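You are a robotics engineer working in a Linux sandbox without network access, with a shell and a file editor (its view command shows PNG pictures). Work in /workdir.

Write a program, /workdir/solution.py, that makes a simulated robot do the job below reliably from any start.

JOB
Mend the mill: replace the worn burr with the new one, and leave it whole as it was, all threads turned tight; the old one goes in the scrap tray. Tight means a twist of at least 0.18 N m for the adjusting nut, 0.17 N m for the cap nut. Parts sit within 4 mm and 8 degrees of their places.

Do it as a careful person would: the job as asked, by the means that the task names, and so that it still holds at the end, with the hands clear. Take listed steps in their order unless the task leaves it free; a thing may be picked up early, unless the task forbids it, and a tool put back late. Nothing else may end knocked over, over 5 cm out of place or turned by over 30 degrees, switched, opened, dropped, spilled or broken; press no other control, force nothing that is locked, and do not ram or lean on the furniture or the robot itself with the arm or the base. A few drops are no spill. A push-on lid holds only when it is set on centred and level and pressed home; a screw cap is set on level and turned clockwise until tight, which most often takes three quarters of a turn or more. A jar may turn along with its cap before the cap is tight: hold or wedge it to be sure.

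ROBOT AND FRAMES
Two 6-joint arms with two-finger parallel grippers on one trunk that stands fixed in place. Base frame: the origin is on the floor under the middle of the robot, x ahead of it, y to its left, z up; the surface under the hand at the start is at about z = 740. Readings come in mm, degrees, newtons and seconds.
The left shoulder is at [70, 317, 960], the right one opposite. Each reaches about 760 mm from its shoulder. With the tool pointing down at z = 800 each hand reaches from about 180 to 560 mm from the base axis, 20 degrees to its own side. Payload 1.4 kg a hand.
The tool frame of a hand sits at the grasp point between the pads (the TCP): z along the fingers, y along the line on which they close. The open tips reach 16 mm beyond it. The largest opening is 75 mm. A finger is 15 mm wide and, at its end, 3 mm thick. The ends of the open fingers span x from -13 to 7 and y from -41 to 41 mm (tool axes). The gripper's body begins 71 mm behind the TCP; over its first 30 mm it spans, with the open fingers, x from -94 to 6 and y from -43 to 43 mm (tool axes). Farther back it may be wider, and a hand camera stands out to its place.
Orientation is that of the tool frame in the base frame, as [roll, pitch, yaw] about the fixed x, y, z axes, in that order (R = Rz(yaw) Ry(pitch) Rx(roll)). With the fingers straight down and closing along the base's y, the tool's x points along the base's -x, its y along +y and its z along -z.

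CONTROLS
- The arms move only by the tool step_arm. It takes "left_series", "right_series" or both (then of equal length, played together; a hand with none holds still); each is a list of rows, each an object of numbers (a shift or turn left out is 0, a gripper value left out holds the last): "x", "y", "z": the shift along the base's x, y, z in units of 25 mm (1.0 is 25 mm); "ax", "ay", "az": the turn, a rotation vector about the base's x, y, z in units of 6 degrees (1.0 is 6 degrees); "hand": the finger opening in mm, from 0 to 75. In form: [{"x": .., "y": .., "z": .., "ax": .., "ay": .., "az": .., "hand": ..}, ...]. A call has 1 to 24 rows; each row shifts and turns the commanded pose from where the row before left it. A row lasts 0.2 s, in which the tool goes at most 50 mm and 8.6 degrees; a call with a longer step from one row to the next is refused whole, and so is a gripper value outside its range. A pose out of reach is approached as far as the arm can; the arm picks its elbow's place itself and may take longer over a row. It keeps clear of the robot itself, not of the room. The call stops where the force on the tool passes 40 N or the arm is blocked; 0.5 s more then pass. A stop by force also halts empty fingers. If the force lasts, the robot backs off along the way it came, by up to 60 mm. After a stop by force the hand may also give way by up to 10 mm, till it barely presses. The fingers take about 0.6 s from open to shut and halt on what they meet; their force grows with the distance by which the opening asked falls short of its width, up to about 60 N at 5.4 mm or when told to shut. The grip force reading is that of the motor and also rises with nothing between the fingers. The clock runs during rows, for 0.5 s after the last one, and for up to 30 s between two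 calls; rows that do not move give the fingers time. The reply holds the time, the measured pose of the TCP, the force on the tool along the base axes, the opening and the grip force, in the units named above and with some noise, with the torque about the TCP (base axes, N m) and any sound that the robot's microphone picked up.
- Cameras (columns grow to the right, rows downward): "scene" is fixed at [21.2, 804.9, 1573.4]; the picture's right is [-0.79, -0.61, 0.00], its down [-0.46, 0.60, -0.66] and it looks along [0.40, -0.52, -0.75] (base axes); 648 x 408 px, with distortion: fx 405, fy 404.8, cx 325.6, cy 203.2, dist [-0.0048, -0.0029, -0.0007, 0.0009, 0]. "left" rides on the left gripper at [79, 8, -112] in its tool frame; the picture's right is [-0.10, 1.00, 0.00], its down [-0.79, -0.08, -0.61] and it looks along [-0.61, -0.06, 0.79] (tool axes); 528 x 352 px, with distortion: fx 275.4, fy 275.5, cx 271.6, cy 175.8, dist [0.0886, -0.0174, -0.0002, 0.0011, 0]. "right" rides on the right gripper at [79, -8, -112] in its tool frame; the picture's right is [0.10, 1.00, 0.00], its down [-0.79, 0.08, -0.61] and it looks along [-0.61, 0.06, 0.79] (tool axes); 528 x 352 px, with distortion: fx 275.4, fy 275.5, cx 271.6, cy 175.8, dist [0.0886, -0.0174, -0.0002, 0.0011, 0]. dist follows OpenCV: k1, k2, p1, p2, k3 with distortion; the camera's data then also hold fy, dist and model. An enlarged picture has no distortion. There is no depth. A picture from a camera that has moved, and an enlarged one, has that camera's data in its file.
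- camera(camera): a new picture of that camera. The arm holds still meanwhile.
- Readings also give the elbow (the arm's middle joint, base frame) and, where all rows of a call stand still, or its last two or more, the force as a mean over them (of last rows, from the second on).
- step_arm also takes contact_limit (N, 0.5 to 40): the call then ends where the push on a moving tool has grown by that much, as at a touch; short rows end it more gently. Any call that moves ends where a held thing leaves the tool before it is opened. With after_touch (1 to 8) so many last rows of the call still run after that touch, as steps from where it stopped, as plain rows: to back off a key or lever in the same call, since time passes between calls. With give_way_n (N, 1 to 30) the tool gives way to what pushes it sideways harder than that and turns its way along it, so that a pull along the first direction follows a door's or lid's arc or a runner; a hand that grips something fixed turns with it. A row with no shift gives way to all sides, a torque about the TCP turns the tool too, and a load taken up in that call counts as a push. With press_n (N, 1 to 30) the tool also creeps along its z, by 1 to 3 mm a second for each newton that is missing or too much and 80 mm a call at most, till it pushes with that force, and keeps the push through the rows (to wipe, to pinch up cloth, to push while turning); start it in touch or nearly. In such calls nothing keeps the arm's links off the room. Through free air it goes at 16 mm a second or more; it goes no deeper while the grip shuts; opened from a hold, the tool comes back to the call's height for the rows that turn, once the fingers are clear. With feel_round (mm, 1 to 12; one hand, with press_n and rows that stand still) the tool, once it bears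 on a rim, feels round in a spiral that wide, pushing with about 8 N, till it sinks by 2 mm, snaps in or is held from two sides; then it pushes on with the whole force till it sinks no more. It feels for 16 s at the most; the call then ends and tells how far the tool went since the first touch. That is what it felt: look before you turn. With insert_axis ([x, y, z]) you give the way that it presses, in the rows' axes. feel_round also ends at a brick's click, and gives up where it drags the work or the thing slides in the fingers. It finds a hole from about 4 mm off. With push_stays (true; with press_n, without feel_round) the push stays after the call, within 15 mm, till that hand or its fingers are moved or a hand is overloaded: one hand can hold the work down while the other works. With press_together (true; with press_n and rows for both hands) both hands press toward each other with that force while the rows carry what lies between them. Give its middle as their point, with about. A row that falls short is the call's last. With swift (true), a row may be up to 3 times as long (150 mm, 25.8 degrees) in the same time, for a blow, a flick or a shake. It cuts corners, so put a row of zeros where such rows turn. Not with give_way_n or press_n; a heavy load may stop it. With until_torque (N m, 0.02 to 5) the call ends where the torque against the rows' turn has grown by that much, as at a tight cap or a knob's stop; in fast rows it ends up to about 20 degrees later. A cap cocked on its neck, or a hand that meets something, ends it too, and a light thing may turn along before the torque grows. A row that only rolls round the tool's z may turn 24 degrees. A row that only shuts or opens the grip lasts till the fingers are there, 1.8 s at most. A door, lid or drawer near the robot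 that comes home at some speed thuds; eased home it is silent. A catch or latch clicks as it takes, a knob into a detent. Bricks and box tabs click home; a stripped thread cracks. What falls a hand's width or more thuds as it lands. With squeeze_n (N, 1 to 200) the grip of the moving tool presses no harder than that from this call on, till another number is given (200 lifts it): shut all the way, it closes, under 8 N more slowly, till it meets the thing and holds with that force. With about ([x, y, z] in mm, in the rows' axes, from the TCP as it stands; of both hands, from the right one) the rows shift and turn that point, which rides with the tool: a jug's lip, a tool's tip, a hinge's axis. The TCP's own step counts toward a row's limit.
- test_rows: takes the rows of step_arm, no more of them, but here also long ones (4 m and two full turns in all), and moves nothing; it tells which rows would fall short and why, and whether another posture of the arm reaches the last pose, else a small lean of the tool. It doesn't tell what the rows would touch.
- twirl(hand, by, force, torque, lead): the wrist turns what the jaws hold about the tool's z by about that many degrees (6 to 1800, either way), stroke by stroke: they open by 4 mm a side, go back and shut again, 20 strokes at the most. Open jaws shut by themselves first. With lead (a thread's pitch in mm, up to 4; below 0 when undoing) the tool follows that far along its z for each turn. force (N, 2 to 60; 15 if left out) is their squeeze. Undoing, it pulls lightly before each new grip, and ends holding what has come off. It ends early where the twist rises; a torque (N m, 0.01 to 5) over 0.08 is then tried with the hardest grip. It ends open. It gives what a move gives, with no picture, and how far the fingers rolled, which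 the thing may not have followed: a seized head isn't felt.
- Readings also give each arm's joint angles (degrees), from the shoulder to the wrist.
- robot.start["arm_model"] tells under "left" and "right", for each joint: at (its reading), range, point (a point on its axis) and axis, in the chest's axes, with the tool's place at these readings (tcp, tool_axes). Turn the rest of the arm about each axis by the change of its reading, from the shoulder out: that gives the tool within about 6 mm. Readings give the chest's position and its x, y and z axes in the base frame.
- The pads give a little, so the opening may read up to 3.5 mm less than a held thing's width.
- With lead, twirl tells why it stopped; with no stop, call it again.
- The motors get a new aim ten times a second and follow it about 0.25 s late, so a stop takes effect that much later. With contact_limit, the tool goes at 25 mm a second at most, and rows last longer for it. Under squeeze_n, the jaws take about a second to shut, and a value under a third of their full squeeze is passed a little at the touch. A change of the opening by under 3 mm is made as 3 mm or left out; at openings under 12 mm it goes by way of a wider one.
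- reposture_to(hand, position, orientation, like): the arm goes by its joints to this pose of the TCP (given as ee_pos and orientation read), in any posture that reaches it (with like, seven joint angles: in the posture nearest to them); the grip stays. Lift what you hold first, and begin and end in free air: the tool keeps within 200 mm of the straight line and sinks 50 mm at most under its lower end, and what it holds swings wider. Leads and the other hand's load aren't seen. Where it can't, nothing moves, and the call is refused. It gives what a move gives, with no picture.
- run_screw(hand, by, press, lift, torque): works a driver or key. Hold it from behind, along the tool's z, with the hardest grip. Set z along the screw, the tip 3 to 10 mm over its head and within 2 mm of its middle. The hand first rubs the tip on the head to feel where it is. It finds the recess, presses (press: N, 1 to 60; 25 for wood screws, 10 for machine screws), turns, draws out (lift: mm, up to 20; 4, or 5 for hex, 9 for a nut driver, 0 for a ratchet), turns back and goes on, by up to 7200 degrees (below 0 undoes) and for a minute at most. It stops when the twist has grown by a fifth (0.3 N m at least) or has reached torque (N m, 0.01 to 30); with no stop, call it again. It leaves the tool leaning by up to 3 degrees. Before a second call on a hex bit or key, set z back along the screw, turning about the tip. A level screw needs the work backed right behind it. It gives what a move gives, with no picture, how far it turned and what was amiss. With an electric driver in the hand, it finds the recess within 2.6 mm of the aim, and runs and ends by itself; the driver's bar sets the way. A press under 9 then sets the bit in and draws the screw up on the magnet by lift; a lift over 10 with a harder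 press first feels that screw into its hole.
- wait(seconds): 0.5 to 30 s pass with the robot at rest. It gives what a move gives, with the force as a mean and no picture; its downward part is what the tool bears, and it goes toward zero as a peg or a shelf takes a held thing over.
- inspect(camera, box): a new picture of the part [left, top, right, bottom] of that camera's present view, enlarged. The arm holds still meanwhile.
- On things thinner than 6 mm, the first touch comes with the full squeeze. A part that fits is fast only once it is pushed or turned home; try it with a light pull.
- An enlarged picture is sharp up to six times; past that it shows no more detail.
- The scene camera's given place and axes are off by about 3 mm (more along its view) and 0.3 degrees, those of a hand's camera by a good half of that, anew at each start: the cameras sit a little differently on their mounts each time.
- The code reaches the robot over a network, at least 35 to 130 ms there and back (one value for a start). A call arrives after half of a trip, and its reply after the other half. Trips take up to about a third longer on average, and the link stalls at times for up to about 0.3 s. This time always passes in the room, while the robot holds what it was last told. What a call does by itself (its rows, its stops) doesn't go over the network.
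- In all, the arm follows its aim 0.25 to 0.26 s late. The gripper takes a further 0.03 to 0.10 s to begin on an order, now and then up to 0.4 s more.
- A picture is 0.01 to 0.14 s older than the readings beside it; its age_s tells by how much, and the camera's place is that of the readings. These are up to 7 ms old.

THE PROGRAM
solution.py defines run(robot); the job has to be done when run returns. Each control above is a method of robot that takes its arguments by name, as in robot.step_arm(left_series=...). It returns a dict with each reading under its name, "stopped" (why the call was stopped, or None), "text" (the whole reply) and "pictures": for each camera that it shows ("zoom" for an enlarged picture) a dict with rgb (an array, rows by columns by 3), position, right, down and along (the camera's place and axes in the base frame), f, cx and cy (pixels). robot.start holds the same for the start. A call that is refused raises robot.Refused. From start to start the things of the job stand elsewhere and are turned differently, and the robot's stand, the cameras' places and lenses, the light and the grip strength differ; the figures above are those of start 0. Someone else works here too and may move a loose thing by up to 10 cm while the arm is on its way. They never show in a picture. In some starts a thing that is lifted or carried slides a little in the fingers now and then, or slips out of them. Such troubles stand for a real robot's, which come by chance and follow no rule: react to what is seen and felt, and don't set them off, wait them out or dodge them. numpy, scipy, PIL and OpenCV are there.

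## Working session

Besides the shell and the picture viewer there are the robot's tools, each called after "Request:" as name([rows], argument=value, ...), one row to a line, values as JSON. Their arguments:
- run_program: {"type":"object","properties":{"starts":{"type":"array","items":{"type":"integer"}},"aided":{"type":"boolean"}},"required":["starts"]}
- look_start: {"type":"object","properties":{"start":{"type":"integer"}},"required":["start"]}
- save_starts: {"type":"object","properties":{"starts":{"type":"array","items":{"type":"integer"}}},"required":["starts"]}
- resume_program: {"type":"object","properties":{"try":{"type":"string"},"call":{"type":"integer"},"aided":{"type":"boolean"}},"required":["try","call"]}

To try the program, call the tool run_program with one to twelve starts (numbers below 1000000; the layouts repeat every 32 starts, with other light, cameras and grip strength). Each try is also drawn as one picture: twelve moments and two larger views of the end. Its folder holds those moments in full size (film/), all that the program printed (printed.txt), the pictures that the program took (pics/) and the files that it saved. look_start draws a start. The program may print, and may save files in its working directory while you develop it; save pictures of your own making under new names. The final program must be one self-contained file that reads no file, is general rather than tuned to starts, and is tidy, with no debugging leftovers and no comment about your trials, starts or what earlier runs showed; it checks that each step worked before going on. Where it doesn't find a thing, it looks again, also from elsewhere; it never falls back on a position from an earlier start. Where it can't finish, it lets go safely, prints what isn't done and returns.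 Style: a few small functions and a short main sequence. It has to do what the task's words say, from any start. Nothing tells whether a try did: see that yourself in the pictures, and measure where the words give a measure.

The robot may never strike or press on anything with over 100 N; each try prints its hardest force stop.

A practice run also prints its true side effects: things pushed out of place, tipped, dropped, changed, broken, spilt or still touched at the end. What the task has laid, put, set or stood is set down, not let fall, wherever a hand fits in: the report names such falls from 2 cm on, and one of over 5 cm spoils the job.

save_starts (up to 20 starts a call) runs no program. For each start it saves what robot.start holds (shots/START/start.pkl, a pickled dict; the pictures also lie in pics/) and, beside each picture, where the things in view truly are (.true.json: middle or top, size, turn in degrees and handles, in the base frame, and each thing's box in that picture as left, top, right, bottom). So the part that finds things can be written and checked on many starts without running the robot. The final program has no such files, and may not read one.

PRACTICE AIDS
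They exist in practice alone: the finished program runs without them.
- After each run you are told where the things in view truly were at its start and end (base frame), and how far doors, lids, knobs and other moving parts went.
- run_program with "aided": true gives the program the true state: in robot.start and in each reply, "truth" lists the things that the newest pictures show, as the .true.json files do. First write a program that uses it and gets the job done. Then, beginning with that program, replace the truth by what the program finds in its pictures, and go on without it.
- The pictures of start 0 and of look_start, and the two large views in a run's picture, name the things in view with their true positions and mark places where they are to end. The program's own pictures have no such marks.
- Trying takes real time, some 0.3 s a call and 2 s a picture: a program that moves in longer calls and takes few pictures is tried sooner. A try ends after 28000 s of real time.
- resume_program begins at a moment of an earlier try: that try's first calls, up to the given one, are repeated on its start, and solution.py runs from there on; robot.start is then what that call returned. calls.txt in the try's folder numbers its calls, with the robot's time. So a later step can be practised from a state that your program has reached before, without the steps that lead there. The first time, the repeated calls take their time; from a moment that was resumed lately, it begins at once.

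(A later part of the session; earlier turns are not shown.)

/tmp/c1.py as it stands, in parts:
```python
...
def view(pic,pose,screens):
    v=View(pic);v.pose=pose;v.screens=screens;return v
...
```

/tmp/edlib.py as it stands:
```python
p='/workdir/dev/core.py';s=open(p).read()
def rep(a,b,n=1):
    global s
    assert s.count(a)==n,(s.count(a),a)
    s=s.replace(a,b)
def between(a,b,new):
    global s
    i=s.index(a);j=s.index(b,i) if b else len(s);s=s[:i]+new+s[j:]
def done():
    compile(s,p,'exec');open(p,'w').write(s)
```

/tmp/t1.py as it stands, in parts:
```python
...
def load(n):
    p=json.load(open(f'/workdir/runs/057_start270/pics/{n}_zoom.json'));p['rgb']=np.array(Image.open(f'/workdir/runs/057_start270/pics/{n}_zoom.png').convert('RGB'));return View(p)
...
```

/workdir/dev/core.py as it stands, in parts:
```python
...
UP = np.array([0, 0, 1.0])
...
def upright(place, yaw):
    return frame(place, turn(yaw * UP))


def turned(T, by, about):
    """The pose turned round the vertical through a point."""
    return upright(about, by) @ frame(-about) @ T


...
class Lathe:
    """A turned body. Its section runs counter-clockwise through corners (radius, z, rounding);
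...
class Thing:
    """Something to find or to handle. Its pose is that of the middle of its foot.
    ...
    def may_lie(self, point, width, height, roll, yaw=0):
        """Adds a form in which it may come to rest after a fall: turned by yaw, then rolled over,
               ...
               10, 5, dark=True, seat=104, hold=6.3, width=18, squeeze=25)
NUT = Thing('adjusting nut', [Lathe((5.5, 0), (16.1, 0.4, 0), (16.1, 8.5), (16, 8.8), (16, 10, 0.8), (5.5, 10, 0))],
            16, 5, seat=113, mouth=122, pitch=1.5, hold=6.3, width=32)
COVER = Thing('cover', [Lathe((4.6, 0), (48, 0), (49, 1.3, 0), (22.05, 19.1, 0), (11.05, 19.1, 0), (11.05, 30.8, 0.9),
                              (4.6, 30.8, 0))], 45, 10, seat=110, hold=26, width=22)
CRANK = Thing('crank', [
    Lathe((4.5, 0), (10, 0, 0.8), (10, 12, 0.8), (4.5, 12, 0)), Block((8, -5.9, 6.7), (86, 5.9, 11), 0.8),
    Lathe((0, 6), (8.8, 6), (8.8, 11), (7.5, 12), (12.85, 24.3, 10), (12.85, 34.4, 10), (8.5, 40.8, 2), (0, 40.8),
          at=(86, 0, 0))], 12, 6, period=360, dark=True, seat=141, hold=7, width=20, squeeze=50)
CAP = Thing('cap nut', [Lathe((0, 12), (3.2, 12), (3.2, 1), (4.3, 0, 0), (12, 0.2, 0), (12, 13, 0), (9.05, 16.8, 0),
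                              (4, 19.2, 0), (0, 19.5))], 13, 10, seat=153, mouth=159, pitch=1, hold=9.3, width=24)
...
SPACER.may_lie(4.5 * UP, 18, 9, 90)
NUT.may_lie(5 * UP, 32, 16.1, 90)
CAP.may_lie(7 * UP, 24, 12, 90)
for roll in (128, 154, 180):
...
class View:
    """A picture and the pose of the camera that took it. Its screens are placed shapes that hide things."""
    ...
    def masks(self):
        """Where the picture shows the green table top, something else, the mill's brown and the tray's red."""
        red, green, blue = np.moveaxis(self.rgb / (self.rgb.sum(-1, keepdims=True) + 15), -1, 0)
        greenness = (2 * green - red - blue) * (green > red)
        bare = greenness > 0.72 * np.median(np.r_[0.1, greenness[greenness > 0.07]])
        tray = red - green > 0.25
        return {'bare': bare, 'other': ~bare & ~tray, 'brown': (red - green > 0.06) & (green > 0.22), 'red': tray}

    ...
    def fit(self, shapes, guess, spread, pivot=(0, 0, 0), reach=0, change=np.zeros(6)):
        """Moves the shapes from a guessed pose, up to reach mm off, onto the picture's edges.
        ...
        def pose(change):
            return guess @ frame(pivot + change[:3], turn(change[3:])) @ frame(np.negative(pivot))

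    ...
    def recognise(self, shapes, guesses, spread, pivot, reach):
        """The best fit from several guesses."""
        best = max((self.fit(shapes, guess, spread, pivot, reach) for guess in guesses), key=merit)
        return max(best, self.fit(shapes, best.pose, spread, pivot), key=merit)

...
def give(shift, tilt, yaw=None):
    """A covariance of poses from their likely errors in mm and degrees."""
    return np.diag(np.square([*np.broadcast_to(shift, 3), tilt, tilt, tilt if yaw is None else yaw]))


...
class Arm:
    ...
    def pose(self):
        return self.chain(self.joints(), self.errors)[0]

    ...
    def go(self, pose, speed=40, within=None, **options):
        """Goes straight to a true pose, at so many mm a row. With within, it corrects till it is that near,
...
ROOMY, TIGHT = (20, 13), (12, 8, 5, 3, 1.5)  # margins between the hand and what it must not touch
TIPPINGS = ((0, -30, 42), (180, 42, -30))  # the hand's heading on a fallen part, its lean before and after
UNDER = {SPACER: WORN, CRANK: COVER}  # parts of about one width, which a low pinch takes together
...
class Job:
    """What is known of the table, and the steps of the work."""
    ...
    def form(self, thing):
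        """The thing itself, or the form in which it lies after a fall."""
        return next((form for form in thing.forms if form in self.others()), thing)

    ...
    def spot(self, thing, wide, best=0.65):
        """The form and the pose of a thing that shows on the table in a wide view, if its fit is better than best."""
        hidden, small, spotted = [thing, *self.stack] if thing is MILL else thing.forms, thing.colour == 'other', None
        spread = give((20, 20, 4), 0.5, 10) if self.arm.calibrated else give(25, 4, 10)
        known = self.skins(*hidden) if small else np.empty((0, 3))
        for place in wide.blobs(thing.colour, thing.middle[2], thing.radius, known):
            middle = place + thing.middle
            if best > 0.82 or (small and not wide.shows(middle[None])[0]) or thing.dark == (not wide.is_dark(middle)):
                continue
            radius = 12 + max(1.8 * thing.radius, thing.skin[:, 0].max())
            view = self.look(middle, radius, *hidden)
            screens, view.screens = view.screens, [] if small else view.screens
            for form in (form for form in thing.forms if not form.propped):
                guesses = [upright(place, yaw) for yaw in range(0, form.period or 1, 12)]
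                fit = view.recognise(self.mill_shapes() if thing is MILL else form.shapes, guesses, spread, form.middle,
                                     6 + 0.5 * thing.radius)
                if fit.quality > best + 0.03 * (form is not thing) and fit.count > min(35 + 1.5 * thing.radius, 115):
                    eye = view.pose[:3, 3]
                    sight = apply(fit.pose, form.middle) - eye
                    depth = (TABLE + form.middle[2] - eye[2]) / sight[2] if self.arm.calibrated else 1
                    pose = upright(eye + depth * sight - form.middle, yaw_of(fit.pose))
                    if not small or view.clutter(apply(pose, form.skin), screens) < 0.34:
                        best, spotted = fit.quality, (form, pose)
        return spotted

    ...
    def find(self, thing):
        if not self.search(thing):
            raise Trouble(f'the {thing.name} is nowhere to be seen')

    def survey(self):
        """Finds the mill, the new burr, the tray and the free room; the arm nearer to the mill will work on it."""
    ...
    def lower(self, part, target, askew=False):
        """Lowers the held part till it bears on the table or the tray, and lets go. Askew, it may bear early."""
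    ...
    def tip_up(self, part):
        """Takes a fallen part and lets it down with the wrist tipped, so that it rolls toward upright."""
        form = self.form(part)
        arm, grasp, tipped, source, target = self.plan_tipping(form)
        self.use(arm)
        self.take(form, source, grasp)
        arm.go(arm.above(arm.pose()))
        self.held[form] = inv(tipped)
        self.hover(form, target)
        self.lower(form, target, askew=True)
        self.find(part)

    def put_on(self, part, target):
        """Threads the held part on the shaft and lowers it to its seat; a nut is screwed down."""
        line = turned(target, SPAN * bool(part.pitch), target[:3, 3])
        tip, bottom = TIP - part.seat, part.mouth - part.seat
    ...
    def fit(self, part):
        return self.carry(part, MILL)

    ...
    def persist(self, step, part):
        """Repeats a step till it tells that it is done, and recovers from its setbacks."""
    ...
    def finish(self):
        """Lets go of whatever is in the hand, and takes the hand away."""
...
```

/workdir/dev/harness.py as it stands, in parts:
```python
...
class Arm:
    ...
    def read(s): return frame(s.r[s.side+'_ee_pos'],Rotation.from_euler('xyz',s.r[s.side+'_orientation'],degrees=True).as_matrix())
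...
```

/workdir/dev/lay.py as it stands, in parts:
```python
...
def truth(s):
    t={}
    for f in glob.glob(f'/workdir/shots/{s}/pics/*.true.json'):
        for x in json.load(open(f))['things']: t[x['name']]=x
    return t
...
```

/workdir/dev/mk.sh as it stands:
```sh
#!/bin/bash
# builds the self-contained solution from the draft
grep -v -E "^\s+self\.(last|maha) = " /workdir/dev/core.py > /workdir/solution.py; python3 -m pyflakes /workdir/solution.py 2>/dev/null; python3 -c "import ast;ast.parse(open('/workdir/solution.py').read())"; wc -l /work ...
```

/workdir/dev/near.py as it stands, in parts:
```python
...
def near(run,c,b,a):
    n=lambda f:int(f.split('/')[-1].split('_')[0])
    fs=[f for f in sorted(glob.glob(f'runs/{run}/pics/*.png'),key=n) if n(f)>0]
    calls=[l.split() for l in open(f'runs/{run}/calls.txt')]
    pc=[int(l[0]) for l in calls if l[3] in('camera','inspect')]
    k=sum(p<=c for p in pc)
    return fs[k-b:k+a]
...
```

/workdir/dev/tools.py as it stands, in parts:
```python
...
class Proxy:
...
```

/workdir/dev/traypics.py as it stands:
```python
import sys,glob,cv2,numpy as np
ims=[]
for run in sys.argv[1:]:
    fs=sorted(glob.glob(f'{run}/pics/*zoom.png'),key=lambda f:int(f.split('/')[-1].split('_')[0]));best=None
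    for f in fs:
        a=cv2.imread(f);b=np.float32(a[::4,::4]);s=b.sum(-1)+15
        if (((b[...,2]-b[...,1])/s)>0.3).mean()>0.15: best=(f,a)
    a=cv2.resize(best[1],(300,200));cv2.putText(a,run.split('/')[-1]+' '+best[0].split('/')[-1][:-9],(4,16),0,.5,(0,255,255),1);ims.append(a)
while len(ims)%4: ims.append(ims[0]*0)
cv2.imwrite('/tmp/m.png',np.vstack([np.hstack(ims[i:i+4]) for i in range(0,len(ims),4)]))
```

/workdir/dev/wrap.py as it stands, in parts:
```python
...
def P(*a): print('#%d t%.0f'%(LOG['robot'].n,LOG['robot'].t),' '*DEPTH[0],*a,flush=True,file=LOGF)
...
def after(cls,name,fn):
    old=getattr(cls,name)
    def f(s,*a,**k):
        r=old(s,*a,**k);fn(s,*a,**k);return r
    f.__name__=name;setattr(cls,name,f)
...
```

View /tmp/m.png

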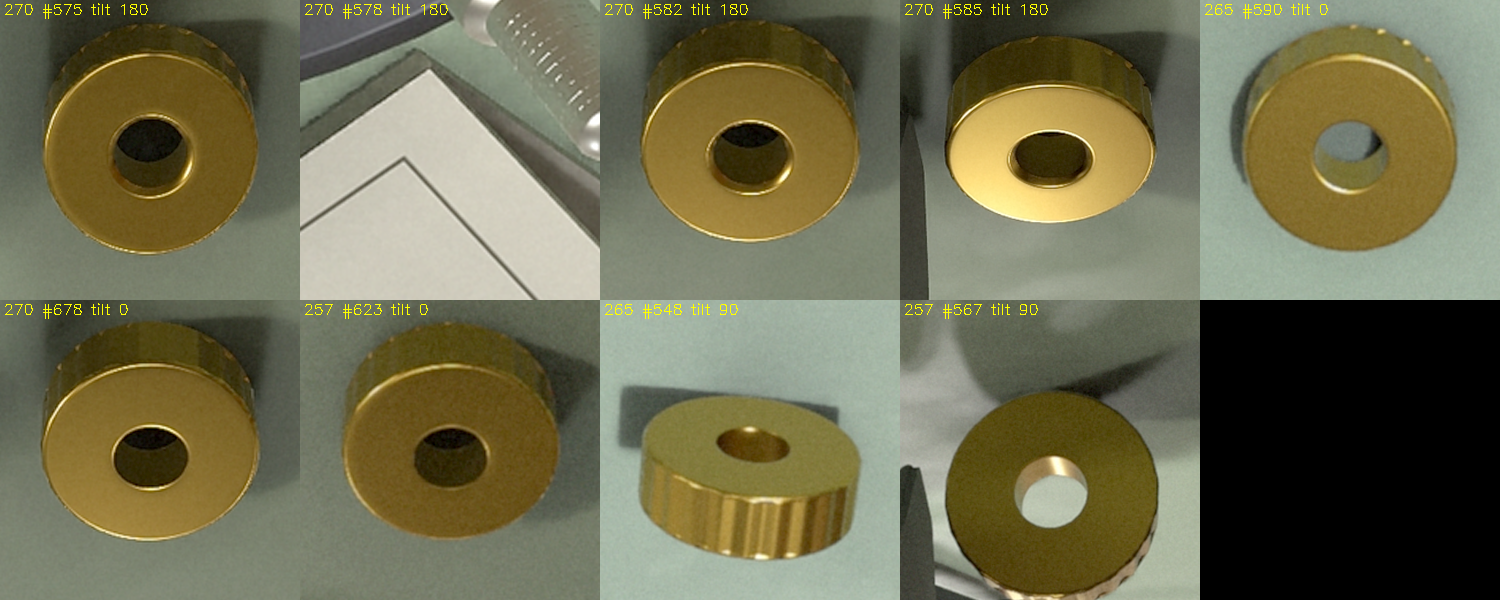

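```bash
cd /workdir; cat > /tmp/t5.py <<'EOF'
import sys,glob,pickle,json;sys.path.insert(0,'/workdir/dev')
import core;from core import *;from PIL import Image;import near
out=[o for o in pickle.load(open('/tmp/nuts.pkl','rb')) if o[2]!=578 and o[1]=='nut']
def shape(r,inner): return [Lathe((5.5, 0), (16.1, 0.4, 0), (16.1, 8.5), (16, 8.8), (16, 10, 0.8), (r, 10, 0), (5.5, 15.5-r,*inner))]
S=[NUT.shapes]+[shape(r,i) for r,i in((6.2,()),(6.4,()),(6.6,()),(6.4,(0,)))]
for o in out:
    v=View(o[3]);v.pose=o[4];v.screens=o[5]
    print(o[0][-3:],o[2],o[-1]['tilt'],['%.2f'%v.recognise(s,[o[9][0]],give((20,20,4),.5,10),NUT.middle,4).quality for s in S])
# start 280: pictures taken by the search, without known poses
import os;os.chdir('/workdir')
for c in (812,839,1001,1178,1357,1538,1709,1756):
    f=near.near('061_start280',c,0,3)[2];p=json.load(open(f[:-3]+'json'));p['rgb']=np.array(Image.open(f).convert('RGB'));v=View(p)
    m=v.masks();r,g,b=np.moveaxis(v.rgb,-1,0);ys,xs=np.nonzero((r>1.15*g)&(g>1.8*b))
    if len(xs)<500: print(f,'none');continue
    d=v.pose[:3,:3]@[(np.median(xs)-p['cx'])/p['f'],(np.median(ys)-p['cy'])/p['f'],1];e=v.pose[:3,3];P=e+d*(747-e[2])/d[2]
    print(f[-12:],['%.2f'%v.recognise(s,[upright(P-7*UP,0)],give(20,3,10),NUT.middle,10).quality for s in S])
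EOF
python3 /tmp/t5.py
```

```text
265 590 0 ['0.94', '0.76', '0.69', '0.66', '0.67']
257 602 0 ['0.94', '0.78', '0.71', '0.71', '0.69']
270 575 180 ['0.80', '0.85', '0.89', '0.88', '0.87']
270 582 180 ['0.78', '0.92', '0.91', '0.89', '0.86']
270 585 180 ['0.79', '0.86', '0.88', '0.92', '0.83']
270 674 0 ['0.94', '0.79', '0.71', '0.72', '0.70']
270 678 0 ['0.95', '0.82', '0.72', '0.71', '0.72']
270 687 0 ['0.95', '0.87', '0.75', '0.68', '0.72']
257 619 0 ['0.95', '0.78', '0.72', '0.73', '0.73']
257 623 0 ['0.96', '0.84', '0.77', '0.70', '0.75']
257 626 0 ['0.97', '0.78', '0.83', '0.78', '0.75']
244 883 0 ['0.99', '0.77', '0.74', '0.73', '0.65']
880_zoom.png ['0.89', '0.74', '0.72', '0.71', '0.73']
907_zoom.png ['0.93', '0.87', '0.86', '0.83', '0.81']
090_zoom.png ['0.92', '0.86', '0.88', '0.89', '0.86']
270_zoom.png ['0.91', '0.85', '0.92', '0.90', '0.85']
451_zoom.png ['0.91', '0.87', '0.91', '0.86', '0.83']
634_zoom.png ['0.93', '0.87', '0.91', '0.90', '0.86']
807_zoom.png ['0.92', '0.86', '0.92', '0.90', '0.86']
837_zoom.png ['0.92', '0.85', '0.93', '0.89', '0.85']
```

```bash
cd /workdir; python3 - <<'EOF'
t=open('/tmp/t5.py').read()
t=t.replace("for o in out:\n    v=","""def test(v,f):
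    return '%.2f'%f.quality,['%.2f'%v.fit([Lathe((5.5, 9), (8, 9), (8, 10), (r, 10, 0))],f.pose,give(s,.01)).quality for r,s in((6.3,.02),(6.4,.02),(6.5,.02),(6.6,.02),(6.4,.06),(6.5,.06))]
for o in out:
    v=""")
t=t.replace("['%.2f'%v.recognise(s,[o[9][0]],give((20,20,4),.5,10),NUT.middle,4).quality for s in S]","*test(v,v.recognise(NUT.shapes,[o[9][0]],give((20,20,4),.5,10),NUT.middle,4))")
t=t.replace("['%.2f'%v.recognise(s,[upright(P-7*UP,0)],give(20,3,10),NUT.middle,10).quality for s in S]","*test(v,v.recognise(NUT.shapes,[upright(P-7*UP,0)],give(20,3,10),NUT.middle,10))")
open('/tmp/t6.py','w').write(t)
EOF
python3 /tmp/t6.py
```

```text
265 590 0 0.94 ['0.32', '0.10', '0.00', '0.00', '0.31', '0.18']
257 602 0 0.94 ['0.25', '0.15', '0.14', '0.16', '0.19', '0.14']
270 575 180 0.80 ['0.62', '0.76', '0.73', '0.76', '0.61', '0.78']
270 582 180 0.78 ['0.93', '0.64', '0.71', '0.78', '0.89', '0.67']
270 585 180 0.79 ['0.69', '0.82', '0.90', '0.89', '0.87', '0.92']
270 674 0 0.94 ['0.08', '0.10', '0.14', '0.18', '0.12', '0.14']
270 678 0 0.95 ['0.34', '0.09', '0.00', '0.09', '0.44', '0.28']
270 687 0 0.95 ['0.46', '0.13', '0.08', '0.02', '0.13', '0.03']
257 619 0 0.95 ['0.19', '0.17', '0.18', '0.16', '0.19', '0.18']
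257 623 0 0.96 ['0.34', '0.27', '0.11', '0.02', '0.29', '0.27']
257 626 0 0.97 ['0.34', '0.39', '0.37', '0.19', '0.42', '0.44']
244 883 0 0.99 ['0.07', '0.02', '0.00', '0.00', '0.04', '0.00']
880_zoom.png 0.89 ['0.31', '0.00', '0.00', '0.00', '0.33', '0.00']
907_zoom.png 0.93 ['0.52', '0.49', '0.39', '0.46', '0.39', '0.61']
090_zoom.png 0.92 ['0.60', '0.62', '0.48', '0.61', '0.47', '0.75']
270_zoom.png 0.91 ['0.62', '0.69', '0.50', '0.67', '0.52', '0.77']
451_zoom.png 0.91 ['0.64', '0.62', '0.45', '0.59', '0.48', '0.73']
634_zoom.png 0.93 ['0.66', '0.60', '0.41', '0.55', '0.50', '0.76']
807_zoom.png 0.92 ['0.66', '0.66', '0.44', '0.57', '0.79', '0.81']
837_zoom.png 0.92 ['0.62', '0.60', '0.43', '0.57', '0.50', '0.73']
```

```bash
cd /workdir; cp dev/core.py dev/core_061.py; python3 - <<'EOF'
exec(open('/tmp/edlib.py').read())
rep("""NUT.may_lie(5 * UP, 32, 16.1, 90)
""","""ON_EDGE = NUT.may_lie(5 * UP, 32, 16.1, 90)
UPTURNED = Thing('upturned adjusting nut', [
    Lathe((5.5, 0), (16.1, 0.4, 0), (16.1, 8.5), (16, 8.8), (16, 10, 0.8), (6.4, 10, 0), (5.5, 9.1))],
    16, 5, hold=8, width=32)
NUT.forms.append(UPTURNED)
CHAMFER = [Lathe((5.5, 9), (8, 9), (8, 10), (6.6, 10, 0))]  # round the hole in the adjusting nut's underside
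""")
rep("""                        best, spotted = fit.quality, (form, pose)
""","""                        upturned = form is NUT and view.fit(CHAMFER, fit.pose, give(0.02, 0.01)).quality > 0.33
                        best, spotted = fit.quality, (UPTURNED if upturned else form, pose)
""")
rep("((0, -30, 42), (180, 42, -30))","((0, -30, 47), (180, 47, -30))")
rep("""        self.lower(form, target, askew=True)
        self.find(part)
""","""        self.lower(form, target, askew=True)
        self.find(part)
        if form is UPTURNED and ON_EDGE in self.loose:  # its faces look alike, but the tipping tells which is which
            pose, underside = self.loose[ON_EDGE], (target @ tipped @ inv(grasp))[:3, 2]
            self.loose[ON_EDGE] = turned(pose, 180 * (pose[:3, 0] @ underside > 0), pose[:3, 3])
""")
done()
EOF
awk 'length>120' dev/core.py
cat > solution.py <<'EOF'
import sys;sys.path.insert(0,'/workdir/dev')
from wrap import *
import wrap as W
W.checkpoint=lambda j,tag: P('STEP',tag)
W.dump=lambda *a: None
Proxy.LIMIT=640
def tt(j,*a): P('TRUTH',(j.arm.robot.truth.get('adjusting nut') or {}).get('tilt'),'believed',j.form(NUT).name)
after(Job,'tip_up',tt)
def main(robot):
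    job=Job(robot);job.survey()
    for st in [(job.examine, CRANK),(job.remove, CAP), (job.remove, CRANK), (job.remove, COVER),(job.remove,NUT)]: job.persist(*st)
    job.find(NUT);tt(job)
    job.loose[UPTURNED]=job.loose.pop(job.form(NUT))
    job.tip_up(NUT)
    if job.form(NUT) is not NUT: job.tip_up(NUT)
    P('TOPPLED')
    job.persist(job.fit,NUT);tt(job)
    job.persist(job.tighten,NUT)
    job.finish()
def run(robot): go(robot,main)
EOF
```

```text
(no output)
```

Request:
run_program(starts=[280,265,257], aided=true)

```text
start 280: the program ran to its end; ended at 638 s after 443 calls; force stops 0; side effects: none; picture: runs/062_start280/film.png
truly, at the start (base frame, mm): coffee mill middle [388.0, 48.0, 822.0], turned -76.0 degrees; grounds drawer middle [372.0, 44.0, 772.0], turned -76.0 degrees; burr middle [549.0, 52.0, 753.0], turned -146.0 degrees; copper hopper cover middle [388.0, 48.0, 865.0], turned -76.0 degrees; crank handle middle [399.0, 5.0, 901.0], turned -76.0 degrees; cap nut middle [388.0, 48.0, 903.0], turned -76.0 degrees; scrap top [460.0, -141.0, 744.0], turned 94.0 degrees; scrap tray middle [460.0, -141.0, 751.0], turned 94.0 degrees
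truly, at the end (base frame, mm): coffee mill middle [387.0, 48.0, 822.0], turned -75.0 degrees; grounds drawer middle [372.0, 44.0, 772.0], turned -75.0 degrees; grinding ring middle [387.0, 48.0, 824.0], turned -75.0 degrees; burr middle [549.0, 52.0, 753.0], turned -146.0 degrees; spacer sleeve middle [387.0, 48.0, 848.0], turned -75.0 degrees; copper hopper cover middle [385.0, 483.0, 755.0], turned -12.0 degrees; crank handle middle [435.0, 384.0, 760.0], turned 12.0 degrees; adjusting nut middle [387.0, 48.0, 862.0], turned -167.0 degrees; cap nut middle [397.0, 263.0, 750.0], turned 19.0 degrees; worn burr middle [387.0, 48.0, 831.0], turned -75.0 degrees; scrap top [460.0, -141.0, 744.0], turned 94.0 degrees; scrap tray middle [460.0, -141.0, 751.0], turned 94.0 degrees; leaflet middle [784.0, -33.0, 873.0], turned -101.0 degrees
FAILED RuntimeError('dev time limit')

start 265: the program ran to its end; ended at 604 s after 426 calls; force stops 0; side effects: ml nut is still touched; picture: runs/062_start265/film.png
truly, at the start (base frame, mm): coffee mill middle [340.0, -66.0, 822.0], turned -114.0 degrees; grounds drawer middle [325.0, -59.0, 772.0], turned -114.0 degrees; burr middle [454.0, -131.0, 753.0], turned 11.0 degrees; copper hopper cover middle [340.0, -66.0, 865.0], turned -114.0 degrees; crank handle middle [321.0, -106.0, 901.0], turned -114.0 degrees; cap nut middle [340.0, -66.0, 903.0], turned -114.0 degrees; scrap top [233.0, -389.0, 744.0], turned -135.0 degrees; scrap tray middle [233.0, -389.0, 751.0], turned -135.0 degrees; leaflet middle [667.0, -253.0, 873.0], turned -127.0 degrees
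truly, at the end (base frame, mm): coffee mill middle [340.0, -66.0, 822.0], turned -114.0 degrees; grounds drawer middle [325.0, -59.0, 772.0], turned -114.0 degrees; grinding ring middle [340.0, -65.0, 824.0], turned -114.0 degrees; burr middle [454.0, -131.0, 753.0], turned 11.0 degrees; spacer sleeve middle [340.0, -66.0, 848.0], turned -114.0 degrees; copper hopper cover middle [326.0, -562.0, 755.0], turned 158.0 degrees; crank handle middle [366.0, -474.0, 760.0], turned 147.0 degrees; adjusting nut middle [340.0, -66.0, 862.0], turned 160.0 degrees; cap nut middle [403.0, -258.0, 750.0], turned 21.0 degrees; worn burr middle [340.0, -66.0, 831.0], turned -114.0 degrees; scrap tray middle [233.0, -389.0, 751.0], turned -135.0 degrees; leaflet middle [667.0, -253.0, 873.0], turned -127.0 degrees
FAILED RuntimeError('dev time limit')

start 257: the program ran to its end; ended at 657 s after 451 calls; force stops 0; side effects: ml nut is still touched; picture: runs/062_start257/film.png
truly, at the start (base frame, mm): coffee mill middle [492.0, 304.0, 822.0], turned -60.0 degrees; grounds drawer middle [479.0, 296.0, 772.0], turned -60.0 degrees; burr middle [580.0, 158.0, 753.0], turned -161.0 degrees; copper hopper cover middle [492.0, 304.0, 865.0], turned -60.0 degrees; crank handle middle [515.0, 265.0, 901.0], turned -60.0 degrees; cap nut middle [492.0, 304.0, 903.0], turned -60.0 degrees; scrap top [497.0, -36.0, 744.0], turned 100.0 degrees; scrap tray middle [497.0, -36.0, 751.0], turned 100.0 degrees
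truly, at the end (base frame, mm): coffee mill middle [492.0, 304.0, 822.0], turned -60.0 degrees; grounds drawer middle [479.0, 296.0, 772.0], turned -60.0 degrees; grinding ring middle [492.0, 304.0, 824.0], turned -60.0 degrees; burr middle [580.0, 158.0, 753.0], turned -161.0 degrees; spacer sleeve middle [492.0, 304.0, 848.0], turned -60.0 degrees; copper hopper cover middle [396.0, 581.0, 755.0], turned -45.0 degrees; crank handle middle [435.0, 117.0, 760.0], turned -27.0 degrees; adjusting nut middle [492.0, 304.0, 865.0], turned -170.0 degrees; cap nut middle [409.0, 485.0, 750.0], turned -58.0 degrees; worn burr middle [492.0, 304.0, 831.0], turned -60.0 degrees; scrap top [497.0, -36.0, 744.0], turned 100.0 degrees; scrap tray middle [497.0, -36.0, 751.0], turned 100.0 degrees; leaflet middle [830.0, 55.0, 873.0], turned -85.0 degrees
FAILED RuntimeError('dev time limit')
```

```bash
cd /workdir; bash dev/mk.sh; for s in 280 265 257; do echo == $s; tail -1 runs/062_start$s/log.txt; awk '/TRUTH/{f=1} f' runs/062_start$s/log.txt | grep -E "TRUTH|see millF|TOPP|=> \((left|right).*t(47|30|40|33|26)|STOP|Error|SOUND|STEP|screw" | sed 's/  */ /g; s/\[ /[/g' | cut -c1-130 | head -30; done
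```

```text
1463 /workdir/solution.py
== 280
#443 t637  END real 640s cpu 54s
== 265
#426 t604  END real 641s cpu 51s
== 257
#451 t657  END real 643s cpu 34s
```

```bash
cd /workdir; diff dev/core_061.py dev/core.py; awk 'length>120' solution.py; wc -l solution.py; python3 dev/traypics.py runs/061_start281
```

```text
285c285,290
< NUT.may_lie(5 * UP, 32, 16.1, 90)
---
> ON_EDGE = NUT.may_lie(5 * UP, 32, 16.1, 90)
> UPTURNED = Thing('upturned adjusting nut', [
>     Lathe((5.5, 0), (16.1, 0.4, 0), (16.1, 8.5), (16, 8.8), (16, 10, 0.8), (6.4, 10, 0), (5.5, 9.1))],
>     16, 5, hold=8, width=32)
> NUT.forms.append(UPTURNED)
> CHAMFER = [Lathe((5.5, 9), (8, 9), (8, 10), (6.6, 10, 0))]  # round the hole in the adjusting nut's underside
685c690
< TIPPINGS = ((0, -30, 42), (180, 42, -30))  # the hand's heading on a fallen part, its lean before and after
---
> TIPPINGS = ((0, -30, 47), (180, 47, -30))  # the hand's heading on a fallen part, its lean before and after
809c814,815
<                         best, spotted = fit.quality, (form, pose)
---
>                         upturned = form is NUT and view.fit(CHAMFER, fit.pose, give(0.02, 0.01)).quality > 0.33
>                         best, spotted = fit.quality, (UPTURNED if upturned else form, pose)
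1212a1219,1221
>         if form is UPTURNED and ON_EDGE in self.loose:  # its faces look alike, but the tipping tells which is which
>             pose, underside = self.loose[ON_EDGE], (target @ tipped @ inv(grasp))[:3, 2]
>             self.loose[ON_EDGE] = turned(pose, 180 * (pose[:3, 0] @ underside > 0), pose[:3, 3])
1463 solution.py
```

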